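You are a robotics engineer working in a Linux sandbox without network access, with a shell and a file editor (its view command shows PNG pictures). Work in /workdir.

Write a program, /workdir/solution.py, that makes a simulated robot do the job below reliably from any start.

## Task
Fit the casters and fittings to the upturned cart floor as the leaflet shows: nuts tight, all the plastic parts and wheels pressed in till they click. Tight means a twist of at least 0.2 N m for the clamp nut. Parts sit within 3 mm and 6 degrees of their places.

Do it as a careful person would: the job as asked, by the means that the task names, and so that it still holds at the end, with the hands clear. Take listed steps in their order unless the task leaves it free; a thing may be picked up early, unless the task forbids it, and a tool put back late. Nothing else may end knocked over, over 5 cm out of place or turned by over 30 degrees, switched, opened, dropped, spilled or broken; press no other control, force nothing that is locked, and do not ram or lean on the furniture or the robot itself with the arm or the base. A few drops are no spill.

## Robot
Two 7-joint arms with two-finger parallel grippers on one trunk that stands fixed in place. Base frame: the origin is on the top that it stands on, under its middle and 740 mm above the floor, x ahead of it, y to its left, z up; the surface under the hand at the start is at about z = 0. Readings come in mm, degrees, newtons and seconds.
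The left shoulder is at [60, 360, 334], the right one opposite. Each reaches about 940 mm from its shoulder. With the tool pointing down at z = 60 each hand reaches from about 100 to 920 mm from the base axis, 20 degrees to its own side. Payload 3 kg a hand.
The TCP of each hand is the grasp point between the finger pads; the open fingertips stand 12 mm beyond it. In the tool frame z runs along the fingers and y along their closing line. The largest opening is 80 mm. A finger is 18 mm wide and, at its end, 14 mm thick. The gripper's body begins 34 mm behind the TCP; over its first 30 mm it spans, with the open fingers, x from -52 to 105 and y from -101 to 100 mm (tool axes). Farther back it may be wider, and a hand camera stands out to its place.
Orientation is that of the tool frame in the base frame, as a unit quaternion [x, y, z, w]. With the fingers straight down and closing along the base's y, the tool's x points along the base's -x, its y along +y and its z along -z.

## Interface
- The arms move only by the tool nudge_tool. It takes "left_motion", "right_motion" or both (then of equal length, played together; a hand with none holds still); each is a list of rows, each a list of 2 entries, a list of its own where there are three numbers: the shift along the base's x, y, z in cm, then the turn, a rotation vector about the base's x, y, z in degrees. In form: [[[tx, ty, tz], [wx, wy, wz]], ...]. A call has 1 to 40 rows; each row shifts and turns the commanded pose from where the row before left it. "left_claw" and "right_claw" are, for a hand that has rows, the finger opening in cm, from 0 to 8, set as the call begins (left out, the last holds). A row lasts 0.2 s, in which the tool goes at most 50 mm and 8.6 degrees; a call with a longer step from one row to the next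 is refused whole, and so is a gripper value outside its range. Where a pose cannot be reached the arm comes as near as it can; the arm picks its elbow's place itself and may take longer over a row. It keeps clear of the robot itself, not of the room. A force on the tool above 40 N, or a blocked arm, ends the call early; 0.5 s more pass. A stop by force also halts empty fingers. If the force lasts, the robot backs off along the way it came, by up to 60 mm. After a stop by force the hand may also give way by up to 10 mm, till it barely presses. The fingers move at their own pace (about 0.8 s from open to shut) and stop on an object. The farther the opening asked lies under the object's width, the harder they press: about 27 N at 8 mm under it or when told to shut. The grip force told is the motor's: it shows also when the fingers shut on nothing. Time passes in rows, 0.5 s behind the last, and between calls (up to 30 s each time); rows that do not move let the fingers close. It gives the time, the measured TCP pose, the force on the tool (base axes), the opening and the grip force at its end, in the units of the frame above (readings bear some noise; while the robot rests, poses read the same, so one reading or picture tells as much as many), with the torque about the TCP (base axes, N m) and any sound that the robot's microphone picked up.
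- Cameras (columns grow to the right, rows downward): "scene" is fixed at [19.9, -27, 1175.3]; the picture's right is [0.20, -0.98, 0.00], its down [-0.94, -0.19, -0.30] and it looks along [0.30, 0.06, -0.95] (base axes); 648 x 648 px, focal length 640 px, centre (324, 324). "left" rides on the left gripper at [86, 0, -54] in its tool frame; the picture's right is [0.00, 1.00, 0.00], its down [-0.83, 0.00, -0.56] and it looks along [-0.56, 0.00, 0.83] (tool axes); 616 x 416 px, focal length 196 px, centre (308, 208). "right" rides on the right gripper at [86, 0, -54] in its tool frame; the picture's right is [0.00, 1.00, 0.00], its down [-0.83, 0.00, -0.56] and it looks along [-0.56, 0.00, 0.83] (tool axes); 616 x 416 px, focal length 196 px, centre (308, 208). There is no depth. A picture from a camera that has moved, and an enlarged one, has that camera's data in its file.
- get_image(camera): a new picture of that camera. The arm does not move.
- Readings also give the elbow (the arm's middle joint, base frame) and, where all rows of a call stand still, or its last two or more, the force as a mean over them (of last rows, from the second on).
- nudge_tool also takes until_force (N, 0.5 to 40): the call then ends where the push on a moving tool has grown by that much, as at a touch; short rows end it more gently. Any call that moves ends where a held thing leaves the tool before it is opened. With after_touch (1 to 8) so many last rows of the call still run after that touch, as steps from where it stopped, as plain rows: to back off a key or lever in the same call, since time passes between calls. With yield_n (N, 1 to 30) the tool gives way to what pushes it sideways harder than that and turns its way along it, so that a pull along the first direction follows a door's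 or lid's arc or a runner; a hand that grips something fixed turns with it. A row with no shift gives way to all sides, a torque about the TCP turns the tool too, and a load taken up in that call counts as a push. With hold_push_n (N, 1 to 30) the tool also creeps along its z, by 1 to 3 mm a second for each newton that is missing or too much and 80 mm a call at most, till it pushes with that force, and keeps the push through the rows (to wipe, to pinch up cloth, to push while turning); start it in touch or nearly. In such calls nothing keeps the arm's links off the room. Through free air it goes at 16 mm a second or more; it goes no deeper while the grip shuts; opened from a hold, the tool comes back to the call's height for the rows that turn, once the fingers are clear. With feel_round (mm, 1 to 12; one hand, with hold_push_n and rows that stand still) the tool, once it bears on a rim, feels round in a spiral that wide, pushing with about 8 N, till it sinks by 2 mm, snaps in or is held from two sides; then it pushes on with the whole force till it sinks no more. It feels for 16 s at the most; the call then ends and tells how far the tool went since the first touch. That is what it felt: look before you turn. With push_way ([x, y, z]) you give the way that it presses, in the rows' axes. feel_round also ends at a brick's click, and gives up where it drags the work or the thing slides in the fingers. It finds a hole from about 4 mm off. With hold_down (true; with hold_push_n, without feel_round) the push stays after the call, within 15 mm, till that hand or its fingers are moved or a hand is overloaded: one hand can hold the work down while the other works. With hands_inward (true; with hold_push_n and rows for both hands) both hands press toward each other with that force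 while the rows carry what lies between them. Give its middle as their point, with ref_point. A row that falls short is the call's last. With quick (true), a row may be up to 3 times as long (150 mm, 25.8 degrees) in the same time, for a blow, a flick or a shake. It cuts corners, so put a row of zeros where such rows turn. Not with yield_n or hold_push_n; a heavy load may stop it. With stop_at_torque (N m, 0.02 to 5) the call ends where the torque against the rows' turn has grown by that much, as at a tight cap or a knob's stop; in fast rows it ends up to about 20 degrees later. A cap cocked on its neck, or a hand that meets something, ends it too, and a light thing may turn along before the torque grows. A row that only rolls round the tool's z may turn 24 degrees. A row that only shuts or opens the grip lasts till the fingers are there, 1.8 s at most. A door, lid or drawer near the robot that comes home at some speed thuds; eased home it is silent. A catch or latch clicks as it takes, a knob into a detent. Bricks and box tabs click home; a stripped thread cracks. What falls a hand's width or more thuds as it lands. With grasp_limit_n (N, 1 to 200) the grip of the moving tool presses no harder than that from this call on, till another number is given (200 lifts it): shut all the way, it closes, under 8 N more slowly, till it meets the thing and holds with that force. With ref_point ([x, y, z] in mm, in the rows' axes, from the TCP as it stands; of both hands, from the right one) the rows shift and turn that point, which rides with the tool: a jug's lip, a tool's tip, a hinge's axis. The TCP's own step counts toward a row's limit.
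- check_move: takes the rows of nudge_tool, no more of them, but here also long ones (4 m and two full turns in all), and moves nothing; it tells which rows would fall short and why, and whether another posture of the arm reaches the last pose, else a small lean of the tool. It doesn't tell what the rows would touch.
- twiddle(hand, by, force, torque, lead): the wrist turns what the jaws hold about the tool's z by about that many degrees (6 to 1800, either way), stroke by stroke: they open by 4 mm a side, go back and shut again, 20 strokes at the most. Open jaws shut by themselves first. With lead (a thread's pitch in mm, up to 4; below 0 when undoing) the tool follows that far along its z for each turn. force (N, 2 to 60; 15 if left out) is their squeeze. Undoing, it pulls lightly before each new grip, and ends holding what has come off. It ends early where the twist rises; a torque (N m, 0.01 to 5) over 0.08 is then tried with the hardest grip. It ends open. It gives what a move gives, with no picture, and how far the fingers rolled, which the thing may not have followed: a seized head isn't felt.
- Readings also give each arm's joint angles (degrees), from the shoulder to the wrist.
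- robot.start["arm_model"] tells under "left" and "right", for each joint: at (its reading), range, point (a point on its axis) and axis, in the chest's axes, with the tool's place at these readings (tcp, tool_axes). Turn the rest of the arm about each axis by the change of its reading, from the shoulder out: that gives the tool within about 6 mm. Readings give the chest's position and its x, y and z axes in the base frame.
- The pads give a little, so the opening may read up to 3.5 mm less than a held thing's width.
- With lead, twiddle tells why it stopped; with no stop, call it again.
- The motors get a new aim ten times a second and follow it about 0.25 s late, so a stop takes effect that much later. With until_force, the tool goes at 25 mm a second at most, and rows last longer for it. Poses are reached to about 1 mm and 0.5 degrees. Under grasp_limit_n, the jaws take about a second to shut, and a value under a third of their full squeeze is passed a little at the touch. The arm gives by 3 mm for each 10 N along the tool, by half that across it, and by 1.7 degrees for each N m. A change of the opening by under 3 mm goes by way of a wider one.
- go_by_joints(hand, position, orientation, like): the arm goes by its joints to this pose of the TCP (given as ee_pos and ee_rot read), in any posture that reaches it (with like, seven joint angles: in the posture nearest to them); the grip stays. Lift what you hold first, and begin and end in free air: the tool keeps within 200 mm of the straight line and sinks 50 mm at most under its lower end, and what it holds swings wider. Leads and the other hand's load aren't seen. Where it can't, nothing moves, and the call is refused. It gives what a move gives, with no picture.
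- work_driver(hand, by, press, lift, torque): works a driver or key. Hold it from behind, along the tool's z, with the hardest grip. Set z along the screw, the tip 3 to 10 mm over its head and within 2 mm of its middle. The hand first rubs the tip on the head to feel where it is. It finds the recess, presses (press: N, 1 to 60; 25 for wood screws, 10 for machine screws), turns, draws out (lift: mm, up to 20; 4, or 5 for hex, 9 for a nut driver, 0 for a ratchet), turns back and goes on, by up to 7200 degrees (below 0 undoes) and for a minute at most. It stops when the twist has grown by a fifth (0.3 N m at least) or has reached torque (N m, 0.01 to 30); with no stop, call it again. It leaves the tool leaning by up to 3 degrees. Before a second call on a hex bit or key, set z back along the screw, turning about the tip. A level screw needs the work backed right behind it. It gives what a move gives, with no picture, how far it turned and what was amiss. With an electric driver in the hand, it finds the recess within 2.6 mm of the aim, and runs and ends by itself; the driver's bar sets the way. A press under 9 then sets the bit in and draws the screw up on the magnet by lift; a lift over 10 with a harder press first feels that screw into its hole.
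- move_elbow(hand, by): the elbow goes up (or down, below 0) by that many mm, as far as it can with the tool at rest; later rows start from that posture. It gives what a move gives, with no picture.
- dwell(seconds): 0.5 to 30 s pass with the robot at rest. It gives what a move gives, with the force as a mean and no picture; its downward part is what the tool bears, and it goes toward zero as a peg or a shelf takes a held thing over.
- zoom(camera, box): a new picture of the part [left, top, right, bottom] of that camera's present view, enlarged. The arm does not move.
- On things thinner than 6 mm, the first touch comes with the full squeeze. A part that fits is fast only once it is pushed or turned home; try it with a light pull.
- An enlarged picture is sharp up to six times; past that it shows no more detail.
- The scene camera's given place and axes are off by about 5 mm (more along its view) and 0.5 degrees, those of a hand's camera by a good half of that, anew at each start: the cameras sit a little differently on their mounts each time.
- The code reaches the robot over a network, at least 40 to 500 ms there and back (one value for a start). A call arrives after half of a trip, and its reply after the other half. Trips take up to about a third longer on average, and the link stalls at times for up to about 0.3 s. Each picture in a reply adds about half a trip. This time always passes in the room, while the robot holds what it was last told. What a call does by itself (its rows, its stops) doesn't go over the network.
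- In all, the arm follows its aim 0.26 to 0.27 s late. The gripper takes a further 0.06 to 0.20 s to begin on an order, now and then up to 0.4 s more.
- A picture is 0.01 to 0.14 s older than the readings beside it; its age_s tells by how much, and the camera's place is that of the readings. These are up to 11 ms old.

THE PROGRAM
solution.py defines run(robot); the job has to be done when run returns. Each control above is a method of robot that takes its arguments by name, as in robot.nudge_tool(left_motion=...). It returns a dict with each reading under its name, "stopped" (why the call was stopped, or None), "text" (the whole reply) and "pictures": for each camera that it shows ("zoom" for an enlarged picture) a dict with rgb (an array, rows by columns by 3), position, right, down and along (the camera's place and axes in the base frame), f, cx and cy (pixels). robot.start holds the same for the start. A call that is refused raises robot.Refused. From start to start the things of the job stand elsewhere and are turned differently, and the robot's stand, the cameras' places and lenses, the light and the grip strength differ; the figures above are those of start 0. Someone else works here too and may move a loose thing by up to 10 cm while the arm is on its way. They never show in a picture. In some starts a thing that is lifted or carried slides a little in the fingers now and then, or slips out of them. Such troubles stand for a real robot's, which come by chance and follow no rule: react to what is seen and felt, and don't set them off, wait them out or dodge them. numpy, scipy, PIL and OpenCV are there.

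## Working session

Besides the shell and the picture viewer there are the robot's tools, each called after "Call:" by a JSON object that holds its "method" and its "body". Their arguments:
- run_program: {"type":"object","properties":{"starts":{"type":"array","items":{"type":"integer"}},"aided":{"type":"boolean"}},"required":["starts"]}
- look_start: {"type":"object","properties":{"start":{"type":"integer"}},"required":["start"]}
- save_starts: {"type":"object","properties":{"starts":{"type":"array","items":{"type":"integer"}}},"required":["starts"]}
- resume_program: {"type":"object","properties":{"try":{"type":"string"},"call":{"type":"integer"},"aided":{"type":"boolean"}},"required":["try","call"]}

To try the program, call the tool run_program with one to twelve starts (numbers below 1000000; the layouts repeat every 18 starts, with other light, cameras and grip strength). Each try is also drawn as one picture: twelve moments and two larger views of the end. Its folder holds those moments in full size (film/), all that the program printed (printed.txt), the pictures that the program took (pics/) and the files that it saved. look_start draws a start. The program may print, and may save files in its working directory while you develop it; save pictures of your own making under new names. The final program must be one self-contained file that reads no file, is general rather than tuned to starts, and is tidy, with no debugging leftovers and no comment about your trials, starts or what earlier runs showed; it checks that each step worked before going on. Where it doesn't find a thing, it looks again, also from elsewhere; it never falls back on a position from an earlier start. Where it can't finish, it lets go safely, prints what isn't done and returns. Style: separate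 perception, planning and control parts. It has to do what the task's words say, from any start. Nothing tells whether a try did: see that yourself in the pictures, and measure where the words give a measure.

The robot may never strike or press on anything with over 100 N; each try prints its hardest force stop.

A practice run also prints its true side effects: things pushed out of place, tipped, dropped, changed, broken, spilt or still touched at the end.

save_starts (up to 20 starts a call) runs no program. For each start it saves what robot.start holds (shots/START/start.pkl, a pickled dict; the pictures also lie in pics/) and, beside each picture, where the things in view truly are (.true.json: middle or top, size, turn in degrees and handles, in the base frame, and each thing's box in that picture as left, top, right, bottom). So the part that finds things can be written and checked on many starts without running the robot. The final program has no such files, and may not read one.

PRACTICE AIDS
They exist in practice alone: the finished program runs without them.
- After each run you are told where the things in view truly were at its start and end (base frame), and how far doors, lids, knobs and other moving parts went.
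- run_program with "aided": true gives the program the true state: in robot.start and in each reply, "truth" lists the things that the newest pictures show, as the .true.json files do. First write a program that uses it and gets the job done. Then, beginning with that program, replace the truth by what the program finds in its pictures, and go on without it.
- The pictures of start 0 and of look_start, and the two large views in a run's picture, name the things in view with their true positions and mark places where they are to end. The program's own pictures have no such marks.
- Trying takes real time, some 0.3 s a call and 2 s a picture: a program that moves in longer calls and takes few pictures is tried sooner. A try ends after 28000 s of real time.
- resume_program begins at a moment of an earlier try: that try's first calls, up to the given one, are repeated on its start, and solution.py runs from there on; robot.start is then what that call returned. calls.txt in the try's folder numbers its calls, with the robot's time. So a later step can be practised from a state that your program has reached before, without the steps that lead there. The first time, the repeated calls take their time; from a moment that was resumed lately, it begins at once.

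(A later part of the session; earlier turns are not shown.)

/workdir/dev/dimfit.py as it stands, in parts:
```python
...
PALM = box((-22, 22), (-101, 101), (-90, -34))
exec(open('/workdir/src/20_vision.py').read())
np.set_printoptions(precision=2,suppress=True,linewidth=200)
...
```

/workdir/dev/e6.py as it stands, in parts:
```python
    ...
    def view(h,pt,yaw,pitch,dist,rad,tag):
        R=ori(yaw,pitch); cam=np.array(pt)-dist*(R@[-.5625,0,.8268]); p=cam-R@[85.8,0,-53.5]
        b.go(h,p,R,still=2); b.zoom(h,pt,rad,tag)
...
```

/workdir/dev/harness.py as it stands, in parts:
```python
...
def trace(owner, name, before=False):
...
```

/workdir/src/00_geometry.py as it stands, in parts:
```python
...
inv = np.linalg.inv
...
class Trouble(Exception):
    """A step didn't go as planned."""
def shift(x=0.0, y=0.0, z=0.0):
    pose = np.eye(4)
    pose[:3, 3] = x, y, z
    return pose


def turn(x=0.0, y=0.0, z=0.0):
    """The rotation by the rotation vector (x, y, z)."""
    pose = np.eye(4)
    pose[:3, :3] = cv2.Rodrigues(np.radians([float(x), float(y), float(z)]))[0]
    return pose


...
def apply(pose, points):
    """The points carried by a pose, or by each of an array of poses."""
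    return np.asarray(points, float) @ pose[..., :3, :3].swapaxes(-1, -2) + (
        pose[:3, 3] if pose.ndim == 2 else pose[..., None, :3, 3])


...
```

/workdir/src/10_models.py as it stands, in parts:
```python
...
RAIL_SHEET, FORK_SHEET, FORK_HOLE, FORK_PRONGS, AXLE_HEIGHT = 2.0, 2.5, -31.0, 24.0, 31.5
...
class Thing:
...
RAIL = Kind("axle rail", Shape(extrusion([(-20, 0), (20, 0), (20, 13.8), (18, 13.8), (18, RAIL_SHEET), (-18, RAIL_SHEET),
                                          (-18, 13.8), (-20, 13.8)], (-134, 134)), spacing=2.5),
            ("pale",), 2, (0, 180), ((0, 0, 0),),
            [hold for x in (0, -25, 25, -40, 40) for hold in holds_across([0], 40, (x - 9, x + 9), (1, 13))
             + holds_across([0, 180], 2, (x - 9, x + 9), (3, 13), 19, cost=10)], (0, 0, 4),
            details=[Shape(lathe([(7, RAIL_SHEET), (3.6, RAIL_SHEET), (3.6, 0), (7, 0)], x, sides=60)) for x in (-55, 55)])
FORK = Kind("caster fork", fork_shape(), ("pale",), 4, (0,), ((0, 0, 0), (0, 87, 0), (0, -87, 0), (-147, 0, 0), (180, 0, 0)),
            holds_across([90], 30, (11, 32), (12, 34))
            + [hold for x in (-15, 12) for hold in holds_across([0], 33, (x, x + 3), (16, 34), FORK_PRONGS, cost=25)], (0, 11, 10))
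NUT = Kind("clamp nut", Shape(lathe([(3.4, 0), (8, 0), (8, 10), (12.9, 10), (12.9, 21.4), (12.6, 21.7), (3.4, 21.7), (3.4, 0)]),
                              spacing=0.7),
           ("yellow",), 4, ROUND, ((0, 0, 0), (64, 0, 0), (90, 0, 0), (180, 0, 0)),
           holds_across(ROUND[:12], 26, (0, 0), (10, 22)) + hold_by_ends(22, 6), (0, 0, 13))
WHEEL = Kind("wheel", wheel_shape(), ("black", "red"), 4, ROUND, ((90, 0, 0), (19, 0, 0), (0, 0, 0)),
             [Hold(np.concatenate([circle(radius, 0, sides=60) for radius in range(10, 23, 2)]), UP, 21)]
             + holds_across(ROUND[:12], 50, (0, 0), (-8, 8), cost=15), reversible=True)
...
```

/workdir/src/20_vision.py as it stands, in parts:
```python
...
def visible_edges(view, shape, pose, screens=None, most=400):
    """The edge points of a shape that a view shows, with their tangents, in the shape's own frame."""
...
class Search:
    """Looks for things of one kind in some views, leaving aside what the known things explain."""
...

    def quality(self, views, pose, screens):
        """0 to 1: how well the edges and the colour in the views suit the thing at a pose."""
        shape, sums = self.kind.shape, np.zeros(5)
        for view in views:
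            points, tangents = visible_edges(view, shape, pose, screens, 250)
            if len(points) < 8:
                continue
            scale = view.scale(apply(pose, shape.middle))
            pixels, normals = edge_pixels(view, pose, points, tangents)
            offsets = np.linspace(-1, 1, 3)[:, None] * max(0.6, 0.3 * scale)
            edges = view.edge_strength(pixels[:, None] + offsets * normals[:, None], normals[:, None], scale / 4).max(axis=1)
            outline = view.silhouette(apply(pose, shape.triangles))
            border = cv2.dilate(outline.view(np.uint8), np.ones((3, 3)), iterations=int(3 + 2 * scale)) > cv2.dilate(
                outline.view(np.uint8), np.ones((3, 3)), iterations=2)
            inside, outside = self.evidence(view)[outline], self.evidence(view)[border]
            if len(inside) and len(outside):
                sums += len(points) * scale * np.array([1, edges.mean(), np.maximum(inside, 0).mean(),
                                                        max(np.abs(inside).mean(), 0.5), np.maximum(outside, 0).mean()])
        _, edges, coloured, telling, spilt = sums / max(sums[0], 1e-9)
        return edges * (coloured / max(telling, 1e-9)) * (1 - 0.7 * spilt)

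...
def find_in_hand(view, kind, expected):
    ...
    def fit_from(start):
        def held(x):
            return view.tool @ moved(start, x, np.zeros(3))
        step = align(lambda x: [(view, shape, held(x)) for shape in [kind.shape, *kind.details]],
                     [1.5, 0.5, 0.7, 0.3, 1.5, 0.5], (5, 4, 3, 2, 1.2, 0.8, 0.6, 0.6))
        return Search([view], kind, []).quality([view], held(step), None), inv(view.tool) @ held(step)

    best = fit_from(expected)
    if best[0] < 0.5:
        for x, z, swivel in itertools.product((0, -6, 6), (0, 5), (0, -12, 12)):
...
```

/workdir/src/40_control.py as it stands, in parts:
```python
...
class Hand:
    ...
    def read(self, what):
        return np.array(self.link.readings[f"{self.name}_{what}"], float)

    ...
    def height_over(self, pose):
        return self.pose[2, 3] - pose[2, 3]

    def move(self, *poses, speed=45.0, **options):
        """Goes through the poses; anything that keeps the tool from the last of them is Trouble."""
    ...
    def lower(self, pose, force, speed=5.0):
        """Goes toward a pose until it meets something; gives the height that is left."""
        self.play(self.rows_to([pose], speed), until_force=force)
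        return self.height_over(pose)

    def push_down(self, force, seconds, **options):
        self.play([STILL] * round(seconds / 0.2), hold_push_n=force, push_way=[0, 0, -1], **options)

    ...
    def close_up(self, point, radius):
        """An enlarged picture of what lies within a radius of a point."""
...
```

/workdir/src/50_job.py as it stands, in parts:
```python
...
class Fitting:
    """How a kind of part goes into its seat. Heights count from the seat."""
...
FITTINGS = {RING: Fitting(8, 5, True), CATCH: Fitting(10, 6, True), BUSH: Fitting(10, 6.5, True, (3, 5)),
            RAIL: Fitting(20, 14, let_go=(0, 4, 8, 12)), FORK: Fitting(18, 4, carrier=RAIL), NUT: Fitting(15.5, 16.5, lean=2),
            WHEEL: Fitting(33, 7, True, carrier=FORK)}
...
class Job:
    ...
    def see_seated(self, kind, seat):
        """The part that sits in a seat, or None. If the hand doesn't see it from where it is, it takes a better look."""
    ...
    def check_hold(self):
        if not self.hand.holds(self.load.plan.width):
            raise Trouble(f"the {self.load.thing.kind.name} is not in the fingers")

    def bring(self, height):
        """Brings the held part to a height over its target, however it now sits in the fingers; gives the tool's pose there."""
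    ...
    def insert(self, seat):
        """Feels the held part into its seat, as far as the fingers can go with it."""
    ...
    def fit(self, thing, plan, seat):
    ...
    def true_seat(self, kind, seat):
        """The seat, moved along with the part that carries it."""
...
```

```bash
cd /workdir; cat src/40_control.py; cat build.py dev/harness.py; cat dev/cpl.py; cat L K
```

```text
# ======================================================================================================
# Control
# ======================================================================================================

STILL = [[0.0, 0.0, 0.0], [0.0, 0.0, 0.0]]


class Link:
    """The robot, with its newest readings and the sounds heard since they were last cleared."""

    def __init__(self, robot):
        self.robot, self.readings, self.heard = robot, robot.start, ""

    @property
    def clicked(self):
        return "snap" in self.heard or "click" in self.heard

    def call(self, control, **arguments):
        try:
            reply = getattr(self.robot, control)(**arguments)
        except self.robot.Refused as refusal:
            raise Trouble(f"{control} was refused: {refusal}") from refusal
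        if "left_ee_pos" in reply:
            self.readings = reply
            self.heard += reply.get("heard") or ""
        return reply


def rows_along(poses):
    steps = (step_between(start, end) for start, end in zip(poses, poses[1:]))
    return [[(step[:3] / 10).tolist(), step[3:].tolist()] for step in steps]


class Hand:
    """One arm with its gripper and its camera."""

    def __init__(self, link, name):
        self.link, self.name, self.mount = link, name, Mount()
        self.lens = link.robot.start["pictures"][name]

    def read(self, what):
        return np.array(self.link.readings[f"{self.name}_{what}"], float)

    @property
    def pose(self):
        return frame(Rotation.from_quat(self.read("ee_rot")).as_matrix().T, self.read("ee_pos"))

    @property
    def opening(self):
        return float(self.read("gripper_width"))

    def play(self, rows, opening=None, **options):
        """Plays the rows; gives the reason if they were stopped."""
        if opening is not None:
            options[f"{self.name}_claw"] = float(np.clip(opening, 0, 80)) / 10
        for first in range(0, len(rows), 40):
            stopped = self.link.call("nudge_tool", **{f"{self.name}_motion": rows[first:first + 40]}, **options)["stopped"]
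            if stopped:
                return stopped
        return None

    def rows_to(self, poses, shift_step=45.0, turn_step=8.0):
        return rows_along(traced([self.pose, *poses], shift_step, turn_step))

    def reaches(self, poses):
        rows = rows_along([self.pose, *poses])
        return "would fall short" not in self.link.call("check_move", **{f"{self.name}_motion": rows})["text"]

    def can_take(self, pose):
        """Whether any posture of the arm reaches a pose."""
        return "no clear posture" not in self.link.call("check_move", **{f"{self.name}_motion": rows_along([self.pose, pose])})["text"]

    def holds(self, width):
        return max(width - 6, 0.8) < self.opening < width + 3 and self.read("gripper_force") > 5

    def height_over(self, pose):
        return self.pose[2, 3] - pose[2, 3]

    def move(self, *poses, speed=45.0, **options):
        """Goes through the poses; anything that keeps the tool from the last of them is Trouble."""
        for way in (poses, poses[-1:]):
            stopped = self.play(self.rows_to(way, speed), **options)
            miss = step_between(self.pose, poses[-1])
            if stopped or norm(miss[:3]) > 20:
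                break
            if norm(miss[:3]) < 5 and norm(miss[3:]) < 3:
                return
        raise Trouble(f"the {self.name} hand didn't get there: {stopped or 'it fell short'}")

    def settle(self, pose, point=(0, 0, 0), tolerance=0.7):
        """Brings a point of the tool's frame to where a pose puts it.

        The arm moves in steps of about a millimetre; a short lift and return takes out a part of a step by chance.
        """
        for _ in range(7):
            twist = step_between(self.pose, pose)[3:]
            twist[np.abs(twist) < 0.5] = 0
            miss = apply(pose, point) - apply(moved(self.pose, np.r_[0, 0, 0, twist]), point)
            if norm(miss[:2]) < tolerance and abs(miss[2]) < 1.2 and not twist.any():
                break
            step = np.r_[np.round(miss / 1.1), twist]
            lift = shift(z=0 if step.any() else 3)
            self.play(self.rows_to([lift @ self.pose, moved(self.pose, step)], 2, 3))

    def lower(self, pose, force, speed=5.0):
        """Goes toward a pose until it meets something; gives the height that is left."""
        self.play(self.rows_to([pose], speed), until_force=force)
        return self.height_over(pose)

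    def push_down(self, force, seconds, **options):
        self.play([STILL] * round(seconds / 0.2), hold_push_n=force, push_way=[0, 0, -1], **options)

    def grip(self, opening):
        self.play([STILL], opening)
        return self.opening

    def picture(self):
        return View(self.link.call("get_image", camera=self.name)["pictures"][self.name], self.mount, self.opening)

    def close_up(self, point, radius):
        """An enlarged picture of what lies within a radius of a point."""
        x, y, depth = apply(inv(self.pose @ CAMERA_IN_TOOL), point)
        size = np.array(self.lens["rgb"].shape[1::-1])
        half = size / 2 * np.clip(2 * self.lens["f"] * radius / max(depth, 1) / size[1], 1 / 6, 1)
        middle = np.clip(size / 2 + self.lens["f"] * np.array([x, y]) / max(depth, 1), half, size - half)
        reply = self.link.call("zoom", camera=self.name, box=np.r_[middle - half, middle + half].round().astype(int).tolist())
        return View(reply["pictures"]["zoom"], self.mount, self.opening)


def move_both(hands, poses):
    """Takes both hands straight to their poses at once."""
    steps = [step_between(hand.pose, pose) for hand, pose in zip(hands, poses)]
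    count = int(max(max(norm(step[:3]) / 45, norm(step[3:]) / 8) for step in steps)) + 1
    rows = {f"{hand.name}_motion": [[(step[:3] / 10 / count).tolist(), (step[3:] / count).tolist()]] * count + [STILL] * 2
            for hand, step in zip(hands, steps)}
    stopped = hands[0].link.call("nudge_tool", **rows, left_claw=8, right_claw=8)["stopped"]
    if stopped:
        raise Trouble(f"the hands were stopped: {stopped}")
import sys,glob
s=''.join(open(f).read() for f in sorted(glob.glob('/workdir/src/*.py')))
a=dict(x.split('=',1) for x in sys.argv[1:] if '=' in x)
if 'final' not in sys.argv:
    cp=a.get('cp'); cp=cp and glob.glob(f"/workdir/runs/{cp.split(':')[0]}*/cp{cp.split(':')[1]}.pkl")[0]
    s+=f"\nRESUME={cp!r}\nSTOP={a.get('stop','').replace('_',' ').split(',') if 'stop' in a else None!r}\n"+open('/workdir/dev/harness.py').read()+(open(a['x']).read() if 'x' in a else '')
compile(s,'solution.py','exec'); open('/workdir/solution.py','w').write(s)

# ---- development harness ----
import pickle, time, traceback, os, re, glob
np.set_printoptions(precision=2, suppress=True, linewidth=250)
KINDS = {k.name: k for k in PARTS + (FLOOR, BATTENS, LEAFLET, CARTON, BLOCK, STRIPS, ARM_FOOT, POST_FOOT)}
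class D: n = 0; t0 = time.time(); log = None; views = 0; t = 0
def dlog(*a):
    D.log.write(f"[{D.n} t{D.t:.0f} r{time.time()-D.t0:.0f}] " + ' '.join(str(x) for x in a) + '\n'); D.log.flush()
def yp(T): return f"({T[0,3]:.1f},{T[1,3]:.1f},{T[2,3]:.1f} y{(heading(T[:3,1])+90)%360-180:.1f} p{np.degrees(np.arctan2(T[2,0],-T[2,2])):.1f})"
def fmt(x):
    if isinstance(x, Thing): return f"{x.kind.name}@{x.middle.round(1)}L{x.kind.lie(x.pose)}"
    if isinstance(x, Transfer): return f"<{x.hand} c{x.cost:.0f} w{x.width} p{x.play},{x.release_play} o{len(x.way_out)} to{yp(x.target@x.grip)}>"
    if isinstance(x, np.ndarray) and x.shape == (4, 4): return yp(x)
    if isinstance(x, (Kind, Hand)): return x.name
    if isinstance(x, (float, np.floating)): return f"{x:.2f}"
    if isinstance(x, (tuple, list)) and len(x) < 7: return '[' + ','.join(fmt(y) for y in x) + ']'
    if isinstance(x, (int, str, bool, np.bool_, type(None))) or isinstance(x, np.ndarray) and x.size < 8: return str(x)
    return '.'
def trace(owner, name, before=False):
    f = getattr(owner, name) if owner else globals()[name]
    def g(*a, **k):
        args = ','.join(fmt(x) for x in a[1 if owner else 0:])
        if before: dlog('>', name, args)
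        try: r = f(*a, **k)
        except Trouble as e:
            dlog('!', name, 'TROUBLE', e); raise
        if not before: dlog('=', name, args, '->', fmt(r))
        return r
    if owner: setattr(owner, name, g)
    else: globals()[name] = g
class Proxy:
    def __init__(s, robot): s.r = robot; s.start = robot.start; s.Refused = robot.Refused
    def __getattr__(s, name):
        def call(**k):
            D.n += 1
            try: r = getattr(s.r, name)(**k)
            except s.Refused as e:
                dlog('REFUSED', name, e); raise
            D.t = r.get('time_s', D.t)
            o = {a: b for a, b in k.items() if not a.endswith('motion') and a not in ('position', 'orientation', 'like', 'push_way', 'box')}
            h = k.get('hand') or ('left' if 'left_motion' in k else 'right')
            if 'left_ee_pos' in r:
                T = frame(Rotation.from_quat(r[h+'_ee_rot']).as_matrix().T, r[h+'_ee_pos'])
                rows = k.get(h+'_motion', []); tot = np.sum([x[0] for x in rows], axis=0)*10 if rows else ''
                extra = [l for l in r['text'].split('\n') if l.strip() and not re.match(r'\s*(left_|right_|chest |time_s|heard|(left|right) joints allow)', l) and l != r['stopped']]
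                dlog('  ', name[:5], h[0], len(rows), tot, o or '', yp(T), 'F', r[h+'_contact_force'], 'M', r[h+'_moment'], 'w', r[h+'_gripper_width'], ('TOUCH' + r['stopped'][14:18] if 'as much as was asked' in r['stopped'] else r['stopped']) if r['stopped'] else '', ' | '.join(extra)[:400],
                     {a: b for a, b in r.items() if not a.startswith(('left', 'right', 'chest', 'time_s', 'text', 'truth', 'pictures', 'stopped'))} or '')
            elif name == 'check_move':
                if 'every row is in reach' not in r['text']: dlog('   check', h, r['text'][:300].replace('\n', ' '))
            return r
        return call
_init = View.__init__
def _view(s, picture, mount, opening):
    _init(s, picture, mount, opening); s.id = D.n
    if D.log: pickle.dump((picture, mount.error, mount.table_colour, opening), open(f'v{D.n}.pkl', 'wb')); dlog('   view', D.n)
View.__init__ = _view
def checkpoint(job):
    pickle.dump(dict(things=[(t.kind.name, t.pose, t.fitted) for t in job.things], floor=job.floor, active=job.active, region=np.packbits(job.planner.region),
                     mounts={n: (h.mount.error, h.mount.table_colour) for n, h in job.hands.items()}, n=D.n, start={k: v for k, v in job.link.robot.start.items() if k != 'pictures'},
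                     lens={n: dict(h.lens, rgb=np.zeros(h.lens['rgb'].shape[:2]+(0,))) for n, h in job.hands.items()}, readings=job.link.readings), open(f'cp{D.n}.pkl', 'wb'))
def restore(robot, path):
    c = pickle.load(open(path, 'rb')); robot.start = dict(c['start'], pictures=c['lens']); job = Job(robot); D.n = c['n']
    job.things = [Thing(KINDS[a], b, f) for a, b, f in c['things']]; job.floor = c['floor']; job.active = c['active']; job.link.readings = c['readings']
    job.planner.set_table(np.unpackbits(c['region'])[:PLAN.shape[0]*PLAN.shape[1]].reshape(PLAN.shape[:2]) > 0)
    for n, (e, tc) in c['mounts'].items(): job.hands[n].mount.set(e); job.hands[n].mount.table_colour = tc
    return job
_advance = Job.advance
def _adv(s, kind, seat):
    checkpoint(s); dlog('CP', kind.name, seat[:3, 3])
    if STOP and kind.name in STOP: raise SystemExit
    return _advance(s, kind, seat)
Job.advance = _adv
_fih = find_in_hand
def find_in_hand(view, kind, expected):
    r = _fih(view, kind, expected); d = step_between(expected, r[1]); d[:3] = apply(r[1], kind.shape.middle) - apply(expected, kind.shape.middle)
    pickle.dump((kind.name, expected, r[1]), open(f'h{view.id}.pkl', 'wb')); dlog('= in_hand', kind.name, f'q{r[0]:.2f}', d); return r
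_near = Search.near
def _nr(s, point, radius, heights=(0.0,)):
    r = _near(s, point, radius, heights)
    if len(s.views) == 1: dlog('= near', s.kind.name, f'q{r[0]:.2f}', r[1] is not None and fmt(Thing(s.kind, r[1])), 'was', np.round(point, 1))
    return r
Search.near = _nr
for n in ('fit', 'set_aside', 'press', 'ease', 'take_stock', 'look_at', 'insert', 'recover', 'survey', 'tighten'):
    if hasattr(Job, n): trace(Job, n, True)
trace(Search, 'in_seat'); trace(Job, 'true_seat')
for n in ('find_parts', 'calibrate'): trace(None, n)
def run(robot):
    D.log = open('log.txt', 'w'); robot = Proxy(robot); cv2.setNumThreads(1)
    job = restore(robot, RESUME) if RESUME else Job(robot)
    try: (globals().get('experiment') or Job.work)(job)
    except SystemExit: pass
    except Exception as e: print('EXC', repr(e)); dlog(traceback.format_exc())
    dlog('mounts', [h.mount.error for h in job.hands.values()])
    print('fitted', sum(t.fitted for t in job.things), 'calls', D.n, f'sim {D.t:.0f} real {time.time()-D.t0:.0f}')
# load the dev build offline with a checkpoint:  from cpl import *; job=cp('014_start2',107)
import subprocess,glob,pickle,types,sys
_s=''.join(open(f).read() for f in sorted(glob.glob('/workdir/src/*.py')))+"\nRESUME=None\nSTOP=None\n"+open('/workdir/dev/harness.py').read()
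exec(compile(_s,'sol','exec'),globals())
def dlog(*a): print(*a)
def rd(run): return glob.glob(f'/workdir/runs/{run}*')[0]
def cp(run,n): return restore(types.SimpleNamespace(), f'{rd(run)}/cp{n}.pkl')
def vw(run,n,mount=None):
    p,e,tc,o=pickle.load(open(f'{rd(run)}/v{n}.pkl','rb')); m=mount or Mount()
    if not mount: m.set(e); m.table_colour=tc
    return View(p,m,o)
def draw(view,items,scale=1):
    im=cv2.resize(view.rgb,None,fx=scale,fy=scale,interpolation=cv2.INTER_CUBIC)
    for (shape,pose),c in zip(items,itertools.cycle([(255,0,0),(0,200,0),(0,0,255),(255,0,255)])):
        for x,y in (view.project(apply(pose,visible_edges(view,shape,pose)[0]))+.5)*scale-.5: cv2.circle(im,(int(round(x)),int(round(y))),0 if scale==1 else 1,c,-1)
    return im
def show(ims,cols=2,name='a'):
    h=max(i.shape[0] for i in ims); w=max(i.shape[1] for i in ims); rows=-(-len(ims)//cols); out=np.zeros((rows*h,cols*w,3),np.uint8)
    for k,i in enumerate(ims): out[k//cols*h:k//cols*h+i.shape[0],k%cols*w:k%cols*w+i.shape[1]]=i
    cv2.imwrite(f'/workdir/view/{name}.png',out[...,::-1])
#!/bin/bash
# L run from to
awk -v a=${2:-0} -v b=${3:-999999} '{n=substr($1,2)+0; if ($1 ~ /^\[/ && n>=a && n<=b) print}' /workdir/runs/$1*/log.txt | grep -v '   view' | sed -E "s/ r[0-9]+\]/]/; s/ +/ /g; s/'//g; s/(left|right)_claw/claw/; s/until_force/uf/; s/nudge //" | cut -c1-${W:-190}
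#!/bin/bash
# short log: drops plain moves
/workdir/L "$@" | grep -v -E '\] [lr] [0-9]+ \[[^]]*\] (\{claw: [0-9.]*\} |\{uf: (4|12)\} )?\([^)]*\) F \[[^]]*\] M \[[^]]*\] w [0-9.]+ $'
```

```bash
cd /workdir; cat src/50_job.py
```

```text
# ======================================================================================================
# The job
# ======================================================================================================

SWEEP = ((380, 450, -170, 250), (560, 450, -170, 290), (560, 150, -490, 290), (380, 150, -490, 250))   # x, left y, right y, z
PARKED = {"left": tool_pose((290, 700, 340), 55), "right": tool_pose((290, -700, 340), -55)}
SURE, SEEN = 0.5, 0.36                               # the quality of a fit that needs no second look, and of one that counts
SEATED = 0.1
HOVER = 60.0


@dataclass
class Fitting:
    """How a kind of part goes into its seat. Heights count from the seat."""
    depth: float                                     # the height of the first possible touch
    caught: float                                    # the height under which it is surely on its way in
    clicks: bool = False
    let_go: tuple = (0,)                             # the heights at which the fingers may open
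    lean: float = 56.0                               # the most that the hand may lean
    carrier: Kind = None                             # the part whose play moves the seat


FITTINGS = {RING: Fitting(8, 5, True), CATCH: Fitting(10, 6, True), BUSH: Fitting(10, 6.5, True, (3, 5)),
            RAIL: Fitting(20, 14, let_go=(0, 4, 8, 12)), FORK: Fitting(18, 4, carrier=RAIL), NUT: Fitting(15.5, 16.5, lean=2),
            WHEEL: Fitting(33, 7, True, carrier=FORK)}


@dataclass
class Load:
    """A part in the fingers."""
    thing: Thing
    plan: Transfer
    in_hand: np.ndarray                              # the part in the tool's frame
    source: np.ndarray                               # the tool's pose where the part came free


class Job:
    def __init__(self, robot):
        self.link, self.planner = Link(robot), Planner(robot.start)
        self.hands = {name: Hand(self.link, name) for name in HANDS}
        self.things, self.floor = [], None
        self.active, self.load = None, None          # the name of the hand at work, and what it holds
        self.astray = []                             # where to look for the parts that were lost track of

    @property
    def hand(self):
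        return self.hands[self.active]

    def others(self, thing):
        return [other for other in self.things if other is not thing]

    def loose(self, kinds=PARTS):
        return [thing for thing in self.things if thing.kind in kinds and not thing.fitted]

    def missing(self, kind):
        return kind.count - sum(thing.kind is kind for thing in self.things)

    # ---------------------------------------------------------------- getting about

    def travel(self, hand, goal, opening=None):
        """Takes a hand, and what it holds, over everything to a pose."""
        points = np.r_[finger_points(hand.opening), finger_points(hand.opening if opening is None else opening)]
        if self.load:
            points = np.r_[points, apply(self.load.in_hand, self.load.thing.kind.shape.skin)]
        for eased in (False, True):
            if eased:
                self.ease(hand)
            routes = self.planner.routes(hand.name, self.things, hand.read("joint angles"), hand.pose, goal, points)
            for poses in itertools.islice(routes, 5):
                if hand.reaches([*poses, goal]):
                    if poses[0, 2, 3] > hand.pose[2, 3] + 2:
                        hand.move(poses[0])
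                    hand.move(*thinned(poses), opening=opening)
                    if poses[-1, 2, 3] > goal[2, 3] + 2:
                        hand.move(goal)
                    return
        self.planner.shunned.append((hand.name, goal))
        raise Trouble(f"the {hand.name} hand finds no way")

    def ease(self, hand):
        """Lifts the hand and brings the arm back into the posture that the planner reckons with."""
        pose = shift(z=max(0, 200 - hand.pose[2, 3])) @ hand.pose
        hand.play(hand.rows_to([pose]))
        posture = self.planner.arms[hand.name].solve(pose[None])[0][0]
        self.link.call("go_by_joints", hand=hand.name, position=pose[:3, 3].tolist(),
                       orientation=Rotation.from_matrix(pose[:3, :3]).as_quat().tolist(), like=posture.tolist())

    def use(self, name):
        """The hand of that name, with the other one out of its way."""
        if name != self.active:
            other = HANDS[name == "left"]
            self.travel(self.hands[other], PARKED[other], opening=80)
            self.active = name
        return self.hands[name]

    # ---------------------------------------------------------------- looking

    def sweep(self):
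        """Pictures of the whole table."""
        hands, views = list(self.hands.values()), []
        if self.floor is None:
            move_both(hands, [shift(min(0, 470 - hand.pose[0, 3]), 0, max(0, 290 - hand.pose[2, 3])) @ hand.pose for hand in hands])
        else:
            self.travel(self.use("right"), tool_pose((SWEEP[0][0], *SWEEP[0][2:]), 0, 30), opening=80)
            self.travel(hands[0], tool_pose((*SWEEP[0][:2], SWEEP[0][3]), 0, 30))
        self.active = None
        for x, *ys, z in SWEEP:
            move_both(hands, [tool_pose((x, y, z), 0, 30) for y in ys])
            views += [hand.picture() for hand in hands]
        return views

    def look_at(self, point, distance, radius, yaw=None, pitch=30, names=HANDS):
        """A picture of a point from about a distance, yaw and pitch."""
        options = list(itertools.product(range(0, 360, 20), (-15, 0, 15, 30, 45, 60), (1, 1.25, 1.6)))
        poses = np.array([tool_pose(point, a, b) @ shift(*-distance * far * CAMERA_IN_TOOL[:3, 2] - CAMERA_IN_TOOL[:3, 3])
                          for a, b, far in options])
        costs = np.array([0.2 * abs(b - pitch) + 15 * far + (0.2 * abs((a - yaw + 180) % 360 - 180) if yaw is not None else 0)
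                          for a, b, far in options])
        costs[poses[:, 2, 3] < 75] = np.inf
        name, pose = self.planner.stance(self.things, poses, costs, 80, 15, self.active, names)
        hand = self.use(name)
        self.travel(hand, pose, opening=80)
        hand.play([STILL] * 2)
        return hand.close_up(point, radius)

    def refit(self, views, thing, radius=9):
        """Whether the views show a loose part about where it is believed to be; if so, its pose is brought up to date."""
        others = self.others(thing)
        quality, pose = Search(views, thing.kind, others).near(thing.middle, radius, supports(others, thing.middle))
        if quality > SEEN:
            thing.pose = thing.kind.nearest(pose, thing.pose)
        return quality > SEEN

    def get_bearings(self):
        """Finds the floor and what stands round it, and calibrates both cameras on the floor."""
        views = self.sweep()
        self.planner.set_table(table_region(views))
        self.things = find_station(views, self.planner.region)
        if not any(thing.kind is FLOOR for thing in self.things):
            raise Trouble("the cart floor is not to be seen")
        floor, close = next(thing.pose for thing in self.things if thing.kind is FLOOR), []
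        for name, side in (("right", 1), ("left", -1)):
            for x, yaw, pitch, distance in ((0, 130, 30, 220), (0, 60, 30, 220), (0, -40, 10, 220), (-60, 0, 20, 170)):
                close.append(self.look_at(apply(floor, (x, 0, FLOOR_TOP)), distance, 0.65 * distance, side * yaw, pitch, [name]))
        self.floor = calibrate(close, floor)
        self.things = [Thing(thing.kind, self.floor if thing.kind in (FLOOR, BATTENS) else thing.pose) for thing in self.things]
        for thing in self.things:
            if thing.kind in (BLOCK, STRIPS, LEAFLET, CARTON):
                search = Search(views, thing.kind, self.others(thing))
                thing.pose = search.refine(search.best_views(thing.middle), thing.pose, None, 5)
        return views

    def take_stock(self, views, places):
        """Finds the missing parts in the views; while some are still missing, it looks at the places in turn."""
        doubted = []
        for place in [None] * bool(views) + places:
            if not any(self.missing(kind) for kind in PARTS):
                break
            try:
                if place is not None:
                    views = views + [self.look_at(place, 230, 230)]
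                for kind in PARTS:
                    for quality, thing in find_parts(views, self.things, kind, self.missing(kind), self.planner.region):
                        if not self.missing(kind) or any(other.kind is kind and norm(other.middle - thing.middle) < 12 for other in doubted):
                            continue
                        if quality < SURE:
                            doubted.append(Thing(kind, thing.pose))
                            views = views + [self.look_at(thing.middle, 170, kind.shape.radius + 40)]
                        if quality >= SURE or self.refit(views[-1:], thing, 14):
                            self.things.append(thing)
            except Trouble:
                continue

    def survey(self, views):
        """Finds all the loose parts anew."""
        self.things = [thing for thing in self.things if thing not in self.loose()]
        ys = PLAN[self.planner.region][:, 1]
        self.take_stock(views, [np.r_[x, y, 0] for x in (130, 660, 400) for y in np.linspace(ys.min() + 110, ys.max() - 110, 4)])

    def see_seated(self, kind, seat):
        """The part that sits in a seat, or None. If the hand doesn't see it from where it is, it takes a better look."""
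        middle, radius = apply(seat, kind.shape.middle), kind.shape.radius + 20
        for again in (False, True):
            view = self.look_at(middle, radius + 110, radius) if again else self.hand.close_up(middle, radius)
            quality, pose = Search([view], kind, self.things).in_seat(seat, FITTINGS[kind].depth)
            if quality > SEATED:
                return Thing(kind, pose)
        return None

    # ---------------------------------------------------------------- handling

    def lose_track(self, thing):
        self.things.remove(thing)
        self.astray = [thing.middle]

    def pick(self, thing, plan):
        """Takes a part and lifts it, unless the plan no longer suits what is seen; tells which."""
        hand, before = self.use(plan.hand), thing.pose
        if not hand.can_take(plan.target @ plan.grip):
            self.planner.shunned.append((hand.name, plan.target @ plan.grip))
            return False
        self.travel(hand, shift(z=HOVER) @ thing.pose @ plan.grip, opening=80)
        hand.play([STILL])
        views = [hand.close_up(thing.middle, thing.kind.shape.radius + 30)]
        if not self.refit(views, thing):
            self.lose_track(thing)
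            raise Trouble(f"the {thing.kind.name} is not where it was")
        for other in self.loose():
            if other is not thing and views[0].holds(views[0].project(other.middle), 30):
                search = Search(views, other.kind, self.others(other))
                pose = search.refine(views, other.pose, search.screens(other.middle))
                if search.quality(views, pose, search.screens(other.middle)) > SURE:
                    other.pose = pose
        tool, way_out = thing.pose @ plan.grip, [thing.pose @ pose @ plan.grip for pose in plan.way_out]
        play = self.planner.fit_cost(self.planner.room(self.others(thing)), tool[None], plan.width)[1][0]
        change = step_between(before, thing.pose)
        if not play or norm(change[3:]) > 12 or norm(change[:3]) > (1.5 if way_out else 12):
            return False
        if not hand.reaches([shift(z=HOVER) @ tool, tool, *way_out]):
            self.planner.shunned.append((hand.name, tool))
            return False
        self.lose_track(thing)
        above = shift(z=np.clip(apply(thing.pose, thing.kind.shape.corners)[:, 2].max() + 22 - tool[2, 3], 12, HOVER)) @ tool
        hand.move(shift(z=HOVER) @ tool, opening=plan.width + 2 * play)
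        for pose in (above, tool):
            if hand.lower(pose, 4) > 2.5:
                self.planner.shunned.append((hand.name, tool))
                raise Trouble(f"the fingers met something on the way down to the {thing.kind.name}")
            hand.settle(pose)
        self.load = Load(thing, plan, inv(plan.grip), [tool, *way_out][-1])
        hand.grip(0)
        self.check_hold()
        if way_out:
            hand.move(*way_out, speed=5, until_force=12)
        hand.move(shift(z=30) @ hand.pose, until_force=12)
        return True

    def check_hold(self):
        if not self.hand.holds(self.load.plan.width):
            raise Trouble(f"the {self.load.thing.kind.name} is not in the fingers")

    def bring(self, height):
        """Brings the held part to a height over its target, however it now sits in the fingers; gives the tool's pose there."""
        hand, load = self.hand, self.load
        kind, target = load.thing.kind, load.plan.target
        self.travel(hand, shift(z=height + 10) @ target @ inv(load.in_hand))
        hand.play([STILL])
        self.check_hold()
        view = hand.close_up(apply(hand.pose @ load.in_hand, kind.shape.middle), kind.shape.radius * 1.1 + 8)
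        quality, in_hand = find_in_hand(view, kind, load.in_hand)
        if quality < SEEN:
            raise Trouble(f"it is unclear how the {kind.name} sits in the fingers")
        load.in_hand = kind.nearest(in_hand, load.in_hand)
        tool = target @ inv(load.in_hand)
        if not self.planner.fits(self.things, tool, load.plan.width):
            raise Trouble(f"the {kind.name} has slid too far in the fingers")
        hand.settle(shift(z=height) @ tool, load.in_hand[:3, 3], 0.5)
        return tool

    def let_go(self, play):
        self.hand.grip(self.load.plan.width + 2 * play)
        self.load = None
        self.hand.move(shift(z=45) @ self.hand.pose, speed=15, until_force=12)

    def set_aside(self, thing, plan):
        if self.pick(thing, plan):
            tool = self.bring(6)
            self.hand.lower(shift(z=-1) @ tool, 2, speed=1)
            self.astray = [plan.target[:3, 3]]
            self.let_go(plan.release_play)
            self.things.append(Thing(thing.kind, plan.target))

    def insert(self, seat):
        """Feels the held part into its seat, as far as the fingers can go with it."""
        hand, plan, kind = self.hand, self.load.plan, self.load.thing.kind
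        fitting, target = FITTINGS[kind], plan.target
        raised = target[2, 3] - seat[2, 3]

        def caught():
            return self.link.clicked or raised + hand.height_over(tool) < fitting.caught

        for askew in (0, 0.7, -0.7, 0):
            plan.target = target @ turn(z=askew * (kind is FORK))
            tool = self.bring(fitting.depth - raised + 3)
            self.link.heard = ""
            hand.lower(shift(z=0 if raised else -2) @ tool, 6 if fitting.clicks else 3, speed=2)
            if not caught():
                hand.push_down(4, 1.6, yield_n=1)
            if not caught():
                hand.push_down(5, 0.4, feel_round=3)
            if caught() and fitting.clicks and not raised and not self.link.clicked:
                hand.lower(shift(z=-10) @ hand.pose, 22, speed=1)
            self.check_hold()
            if caught():
                return
            hand.move(shift(z=fitting.depth - raised + 13) @ tool, until_force=12)
        raise Trouble(f"the {kind.name} doesn't go into its seat")

    def tighten(self, seat):
        hand = self.hand
        hand.push_down(4, 1)
        for _ in range(6):
            reply = self.link.call("twiddle", hand=hand.name, by=900, lead=1.0, torque=0.3)
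            hand.close_up(seat[:3, 3] + 20 * UP, 40)
            if "twist" in reply["text"] and hand.pose[2, 3] < 45:
                break

    def press(self, thing, seat):
        """Presses a part home with the fingertips."""
        top, opening = apply(seat, thing.kind.shape.corners)[:, 2].max(), 78 if thing.kind is RING else 0
        poses = np.array([tool_pose((*thing.middle[:2], top + FINGER_TIP), yaw) for yaw in range(0, 360, 15)])
        turns = norm(rotation_of(poses @ inv(self.hand.pose)), axis=1)
        name, pose = self.planner.stance(self.others(thing), poses, 0.03 * turns, opening, 2, self.active)
        hand, above = self.use(name), shift(z=FITTINGS[thing.kind].depth + 3) @ pose
        self.travel(hand, shift(z=25) @ above, opening)
        hand.move(above)
        hand.settle(above)
        hand.lower(pose, 3, speed=2)
        for force in (12, 22, 30):
            if not self.link.clicked:
                hand.lower(shift(z=-12) @ pose, force, speed=1)
        left = hand.height_over(pose)
        hand.move(shift(z=45) @ pose, speed=15)
        if abs(left) > 2:
            raise Trouble(f"the {thing.kind.name} doesn't go home")

    def fit(self, thing, plan, seat):
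        if self.pick(thing, plan):
            self.insert(seat)
            if thing.kind is NUT:
                self.tighten(seat)
            self.astray = [seat[:3, 3]]
            self.let_go(plan.release_play)
            seated = self.see_seated(thing.kind, seat)
            if not seated:
                raise Trouble(f"the {thing.kind.name} is not to be seen in its seat")
            self.secure(seated, seat)

    def secure(self, thing, seat):
        """Finishes the fitting of a part that sits in its seat."""
        if FITTINGS[thing.kind].clicks and not self.link.clicked:
            self.press(thing, seat)
        self.things.append(Thing(thing.kind, seat, fitted=True))

    # ---------------------------------------------------------------- the steps

    def true_seat(self, kind, seat):
        """The seat, moved along with the part that carries it."""
        carriers = [thing for thing in self.things if thing.kind is FITTINGS[kind].carrier and thing.fitted]
        if not carriers:
            return seat
        carrier = min(carriers, key=lambda thing: norm(thing.middle - seat[:3, 3]))
        view = self.look_at(seat[:3, 3], 150, 75, pitch=34)
        search = Search([view], carrier.kind, self.others(carrier))
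        seen = search.refine([view], carrier.pose, search.screens(carrier.middle), 2.5)
        step = step_between(seat, seen @ inv(carrier.pose) @ seat)
        return moved(seat, step) if norm(step[:3]) < 3 and norm(step[3:]) < 3 else seat

    def advance(self, kind, seat):
        """Makes the next move toward a part of the kind in the seat."""
        planner, fitting = self.planner, FITTINGS[kind]
        goal = Goal(np.array([shift(z=height) @ seat @ like for like in kind.likes for height in fitting.let_go]),
                    np.tile(0.8 * np.array(fitting.let_go), len(kind.likes)), fitting.lean, True)
        for thing in self.loose():
            if thing.kind is not kind and norm((thing.middle - self.floor[:3, 3])[:2]) < HOLE_RADIUS:
                return self.set_aside(thing, planner.move_aside(thing, self.others(thing), favoured=self.active))
        direct = {thing: planner.transfer(thing, self.others(thing), goal, self.active) for thing in self.loose([kind])}
        for thing in sorted(direct, key=lambda thing: direct[thing].cost if direct[thing] else np.inf):
            plan, final = planner.next_move(thing, self.others(thing), goal, self.active)
            if plan:
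                return self.fit(thing, plan, seat) if final else self.set_aside(thing, plan)
        for thing in direct:
            for other in planner.blockers(thing, self.others(thing), goal):
                plan = planner.move_aside(other, self.others(other), thing.middle, self.active)
                if plan:
                    return self.set_aside(other, plan)
        raise Trouble(f"no {kind.name} can be taken")

    def work(self):
        if self.floor is None:
            self.survey(self.get_bearings())
        for kind, seats in SEATS.items():
            for number, seat in enumerate(seats):
                if sum(thing.kind is kind and thing.fitted for thing in self.things) <= number:
                    seat = self.true_seat(kind, self.floor @ seat)
                for _ in range(6):
                    if sum(thing.kind is kind and thing.fitted for thing in self.things) > number:
                        break
                    self.advance(kind, seat)


def run(robot):
    Job(robot).work()
```

```bash
cd /workdir; ls runs | tail -12; ls runs/019*; W=200 ./K 019 | tail -60
```

```text
009_start9
010_start2
011_start16
011_start2
012_start2
013_start2
014_start2
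015_start2
016_start2
017_start2
018_start2
019_start2
calls.txt
cp261.pkl
film
film.png
h283.pkl
h294.pkl
h304.pkl
log.txt
pics
printed.txt
solution.py
v261.pkl
v268.pkl
v283.pkl
v294.pkl
v304.pkl
v311.pkl
v316.pkl
[255 t0] > look_at [501.93 182.21 19. ],150,75
[261 t480] = true_seat caster fork,(501.9,182.2,19.0 y0.2 p180.0) -> (501.9,183.3,19.0 y0.5 p180.0)
[261 t480] CP caster fork [501.94 183.33 19. ]
[261 t480] > fit caster fork@[434.2 293.7 19.9]L0,<left c7 w30 p6.0,6.0 o0 to(501.8,200.8,47.4 y-89.5 p0.0)>,(501.9,183.3,19.0 y0.5 p180.0)
[268 t490] = near caster fork q0.65 caster fork@[435.1 293.6 19.9]L0 was [434.2 293.7 19.9]
[277 t506] > insert (501.9,183.3,19.0 y0.5 p180.0)
[283 t512] = in_hand caster fork q0.58 [ 0.37 -0.16 -0.22 0.01 0.12 0.05]
[286 t517] l 12 [ 0.05 -0.43 -23.16] {uf: 3} (502.1,200.5,65.6 y-89.4 p-0.2) F [-0.4, 0.5, -1.3] M [0.0, -0.02, 0.0] w 30.1 TOUCH 4 ( 
[287 t520] l 8 [0. 0. 0.] {hold_push_n: 4, yield_n: 1} (502.3,200.3,59.6 y-89.4 p-0.2) F [-0.3, 0.6, 4.2] M [-0.04, 0.13, 0.01] w 30.1 
[288 t537] l 2 [0. 0. 0.] {hold_push_n: 5, feel_round: 3} (501.2,200.6,59.7 y-89.0 p-0.3) F [1.0, -12.7, 3.7] M [-0.01, 0.08, 0.1] w 30.1 the left tool went since the first touch: [-0.7, 0.3, 0.1] {th
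[294 t542] = in_hand caster fork q0.59 [ 0.01 -0.01 -0.21 -0. -0.26 -0.05]
[297 t548] l 12 [ -0.13 0.03 -22.09] {uf: 3} (503.4,200.3,65.2 y-88.5 p-0.4) F [-0.9, 0.0, -0.9] M [-0.05, -0.01, 0.0] w 30.1 TOUCH 3 ( 
[298 t550] l 8 [0. 0. 0.] {hold_push_n: 4, yield_n: 1} (502.3,200.0,59.5 y-88.9 p0.0) F [-1.2, -0.1, 1.3] M [0.1, 0.08, 0.02] w 30.1 
[299 t555] l 2 [0. 0. 0.] {hold_push_n: 5, feel_round: 3} (502.3,198.2,59.4 y-90.7 p0.1) F [0.7, 0.5, -0.1] M [0.03, 0.02, 0.0] w 30.1 stopped in row 2 (left hand): it sank and bears again, or is held
[304 t559] = in_hand caster fork q0.58 [-0.12 0.01 -0.01 0.01 -0.1 0.02]
[306 t564] l 12 [ -0.13 0.23 -23.67] {uf: 3} (502.5,200.0,59.4 y-90.1 p0.2) F [0.1, -0.7, 0.4] M [-0.03, -0.01, 0.04] w 30.1 TOUCH 7 ( 
[307 t567] l 8 [0. 0. 0.] {hold_push_n: 4, yield_n: 1} (502.7,200.5,59.4 y-90.4 p0.2) F [0.4, -0.4, 2.7] M [0.01, 0.06, 0.0] w 30.1 
[308 t571] l 2 [0. 0. 0.] {hold_push_n: 5, feel_round: 3} (503.7,200.5,47.6 y-91.8 p0.0) F [0.5, 0.2, 0.8] M [0.0, 0.01, 0.01] w 30.1 stopped in row 2 (left hand): it sank and bears again, or is held 
[311 t575] = in_seat (501.9,183.3,19.0 y0.5 p180.0),18 -> [0.00,(501.6,183.3,36.5 y-0.5 p180.0)]
[311 t575] > look_at [501.94 183.33 38.9 ],182.06,72.06
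[316 t582] = in_seat (501.9,183.3,19.0 y0.5 p180.0),18 -> [0.00,(501.9,182.8,34.0 y0.4 p180.0)]
[316 t582] ! fit TROUBLE the caster fork is not to be seen in its seat
[316 t582] Traceback (most recent call last):
[316 t582] mounts [array([ 1.34, -1.23, 1.56, 0.05, -0.06, -0.03]), array([ 0.97, 0.59, -4.12, 0.13, 0.06, 0.15])]
```

```bash
cd /workdir; python - <<'E'
import re
p='src/50_job.py'; s=open(p).read()
s=s.replace("""    carrier: Kind = None                             # the part whose play moves the seat
""","""    slant: np.ndarray = field(default_factory=shift)  # how it is held on the way in, so that its own edges guide it
""")
s=s.replace("""RAIL: Fitting(20, 14, let_go=(0, 4, 8, 12)), FORK: Fitting(18, 4, carrier=RAIL), NUT: Fitting(15.5, 16.5, lean=2),
            WHEEL: Fitting(33, 7, True, carrier=FORK)}""","""RAIL: Fitting(20, 14, let_go=(0, 4, 8, 12)), FORK: Fitting(18, 4, slant=shift(y=FORK_HOLE) @ turn(x=5) @ shift(y=-FORK_HOLE)),
            NUT: Fitting(15.5, 16.5, lean=2), WHEEL: Fitting(33, 7, True)}""")
a=s.index("    def true_seat"); b=s.index("    def advance")
s=s[:a]+s[b:]
s=s.replace("""                if sum(thing.kind is kind and thing.fitted for thing in self.things) <= number:
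                    seat = self.true_seat(kind, self.floor @ seat)
""","""                seat = self.floor @ seat
""")
a=s.index("    def insert"); b=s.index("    def tighten")
s=s[:a]+'''    def insert(self, seat):
        """Feels the held part into its seat, as far as the fingers can go with it."""
        hand, load, kind = self.hand, self.load, self.load.thing.kind
        fitting, raised = FITTINGS[kind], load.plan.target[2, 3] - seat[2, 3]
        load.plan.target = load.plan.target @ fitting.slant

        def caught():
            return self.link.clicked or raised + hand.height_over(tool) < fitting.caught

        for _ in range(4):
            tool = self.bring(fitting.depth - raised + 3)
            self.link.heard = ""
            hand.lower(shift(z=0 if raised else -2) @ tool, 6 if fitting.clicks else 3, speed=2)
            if not caught():
                hand.push_down(4, 1.6, yield_n=1)
            if not caught():
                hand.push_down(5, 0.4, feel_round=3)
            if caught() and fitting.clicks and not raised and not self.link.clicked:
                hand.lower(shift(z=-10) @ hand.pose, 22, speed=1)
            self.check_hold()
            if caught():
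                if kind is FORK:
                    hand.lower(hand.pose @ load.in_hand @ inv(fitting.slant) @ inv(load.in_hand), 6, speed=1)
                return
            hand.move(shift(z=fitting.depth - raised + 13) @ tool, until_force=12)
        raise Trouble(f"the {kind.name} doesn't go into its seat")

'''+s[b:]
s=s.replace("""            seated = self.see_seated(thing.kind, seat)
""","""            seated = self.see_seated(thing.kind, seat) if thing.kind is not FORK else (self.hand.close_up(seat[:3, 3], 75) and Thing(FORK, seat))
""")
open(p,'w').write(s)
p='dev/harness.py'; s=open(p).read()
s=s.replace("trace(Search, 'in_seat'); trace(Job, 'true_seat')","trace(Search, 'in_seat')")
open(p,'w').write(s)
p='src/20_vision.py'; s=open(p).read()
s=s.replace("""            points, tangents = visible_edges(view, shape, pose, screens, 250)
            if len(points) < 8:
                continue
            scale = view.scale(apply(pose, shape.middle))
            pixels, normals""","""            points, tangents = map(np.concatenate, zip(*(visible_edges(view, each, pose, screens, 250) for each in [shape, *details])))
            if len(points) < 8:
                continue
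            scale = view.scale(apply(pose, shape.middle))
            pixels, normals""")
s=s.replace("def quality(self, views, pose, screens):","def quality(self, views, pose, screens, details=()):")
s=s.replace("""        return Search([view], kind, []).quality([view], held(step), None), inv(view.tool) @ held(step)

    best = fit_from(expected)
""","""        return Search([view], kind, []).quality([view], held(step), None, kind.details), inv(view.tool) @ held(step)

    best = max((fit_from(shift(x) @ expected) for x in (0, -3, 3)), key=lambda fit: fit[0])
""")
open(p,'w').write(s)
E
cat dev/t5.py; python build.py cp=017_start2:255 stop=wheel
```

```text
from cpl import *
for n in (221,249):
    v=vw('017',n); kn,e,h=pickle.load(open(rd('017')+f'/h{n}.pkl','rb'))
    for dx in (0,-3,3,7):
        q,p=find_in_hand(v,RAIL,shift(dx)@e); print(n,dx,round(q,2),step_between(e,p))
```

```bash
cd /workdir/dev; export OMP_NUM_THREADS=1 OPENBLAS_NUM_THREADS=1; python t5.py | grep -v in_hand
```

```text
221 0 0.73 [-0.86  0.15 -0.15  0.    0.1  -0.3 ]
221 -3 0.73 [-0.86  0.15 -0.15  0.    0.1  -0.3 ]
221 3 0.73 [-0.86  0.15 -0.15  0.    0.1  -0.3 ]
221 7 0.51 [ 3.11  0.15 -0.7   0.   -0.54 -0.36]
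249 0 0.72 [ 2.02  0.21  0.03  0.01  0.18 -0.15]
249 -3 0.65 [ 0.94  0.13  0.21  0.01  0.39 -0.08]
249 3 0.72 [ 2.02  0.21  0.03  0.01  0.18 -0.15]
249 7 0.62 [ 3.18  0.26 -0.28  0.02  0.12 -0.16]
```

Call:
{"method": "resume_program", "body": {"try": "017_start2", "call": 255}}

```text
start 2: the program ran to its end; ended at 2205 s after 269 calls; force stops 0; side effects: none; picture: runs/020_start2/film.png
truly, at the start (base frame, mm): axle rail middle [391.0, 520.0, 7.0], turned -90.0 degrees; axle rail middle [547.0, 497.0, 7.0], turned -109.0 degrees; caster fork middle [195.0, 193.0, 20.0], turned -102.0 degrees; caster fork middle [311.0, 266.0, 20.0], turned -75.0 degrees; caster fork middle [435.0, 293.0, 20.0], turned -44.0 degrees; caster fork middle [240.0, 428.0, 20.0], turned 106.0 degrees; canister ring middle [483.0, -98.0, 14.0], turned -91.0 degrees; door catch middle [370.0, -125.0, 13.0], turned -8.0 degrees; door catch middle [279.0, -424.0, 13.0], turned 81.0 degrees; pivot bush middle [453.0, -183.0, 12.0], turned 11.0 degrees; pivot bush middle [338.0, -404.0, 12.0], turned -143.0 degrees; clamp nut middle [158.0, -5.0, 11.0], turned 60.0 degrees; clamp nut middle [221.0, 131.0, 11.0], turned -58.0 degrees; clamp nut middle [359.0, -294.0, 11.0], turned 88.0 degrees; clamp nut middle [567.0, -212.0, 11.0], turned -2.0 degrees; small wheel middle [141.0, -150.0, 25.0], turned 10.0 degrees
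truly, at the end (base frame, mm): axle rail middle [502.0, 97.0, 24.0], turned -90.0 degrees; axle rail middle [352.0, 97.0, 24.0], turned 90.0 degrees; caster fork middle [352.0, 181.0, 39.0], turned 0.0 degrees; caster fork middle [502.0, 11.0, 39.0], turned 179.0 degrees; caster fork middle [502.0, 182.0, 39.0], turned 0.0 degrees; caster fork middle [353.0, 11.0, 39.0], turned -180.0 degrees; canister ring middle [427.0, 96.0, 23.0], turned -31.0 degrees; door catch middle [309.0, 132.0, 20.0], turned -90.0 degrees; door catch middle [309.0, 60.0, 20.0], turned 90.0 degrees; pivot bush middle [309.0, 216.0, 19.0], turned -79.0 degrees; pivot bush middle [309.0, -24.0, 19.0], turned -96.0 degrees; clamp nut middle [502.0, 41.0, 33.0], turned -14.0 degrees; clamp nut middle [352.0, 151.0, 33.0], turned -45.0 degrees; clamp nut middle [352.0, 41.0, 33.0], turned -86.0 degrees; clamp nut middle [502.0, 151.0, 33.0], turned -154.0 degrees; small wheel middle [141.0, -150.0, 25.0], turned 10.0 degrees
fitted 15 calls 524 sim 2205 real 1344
```

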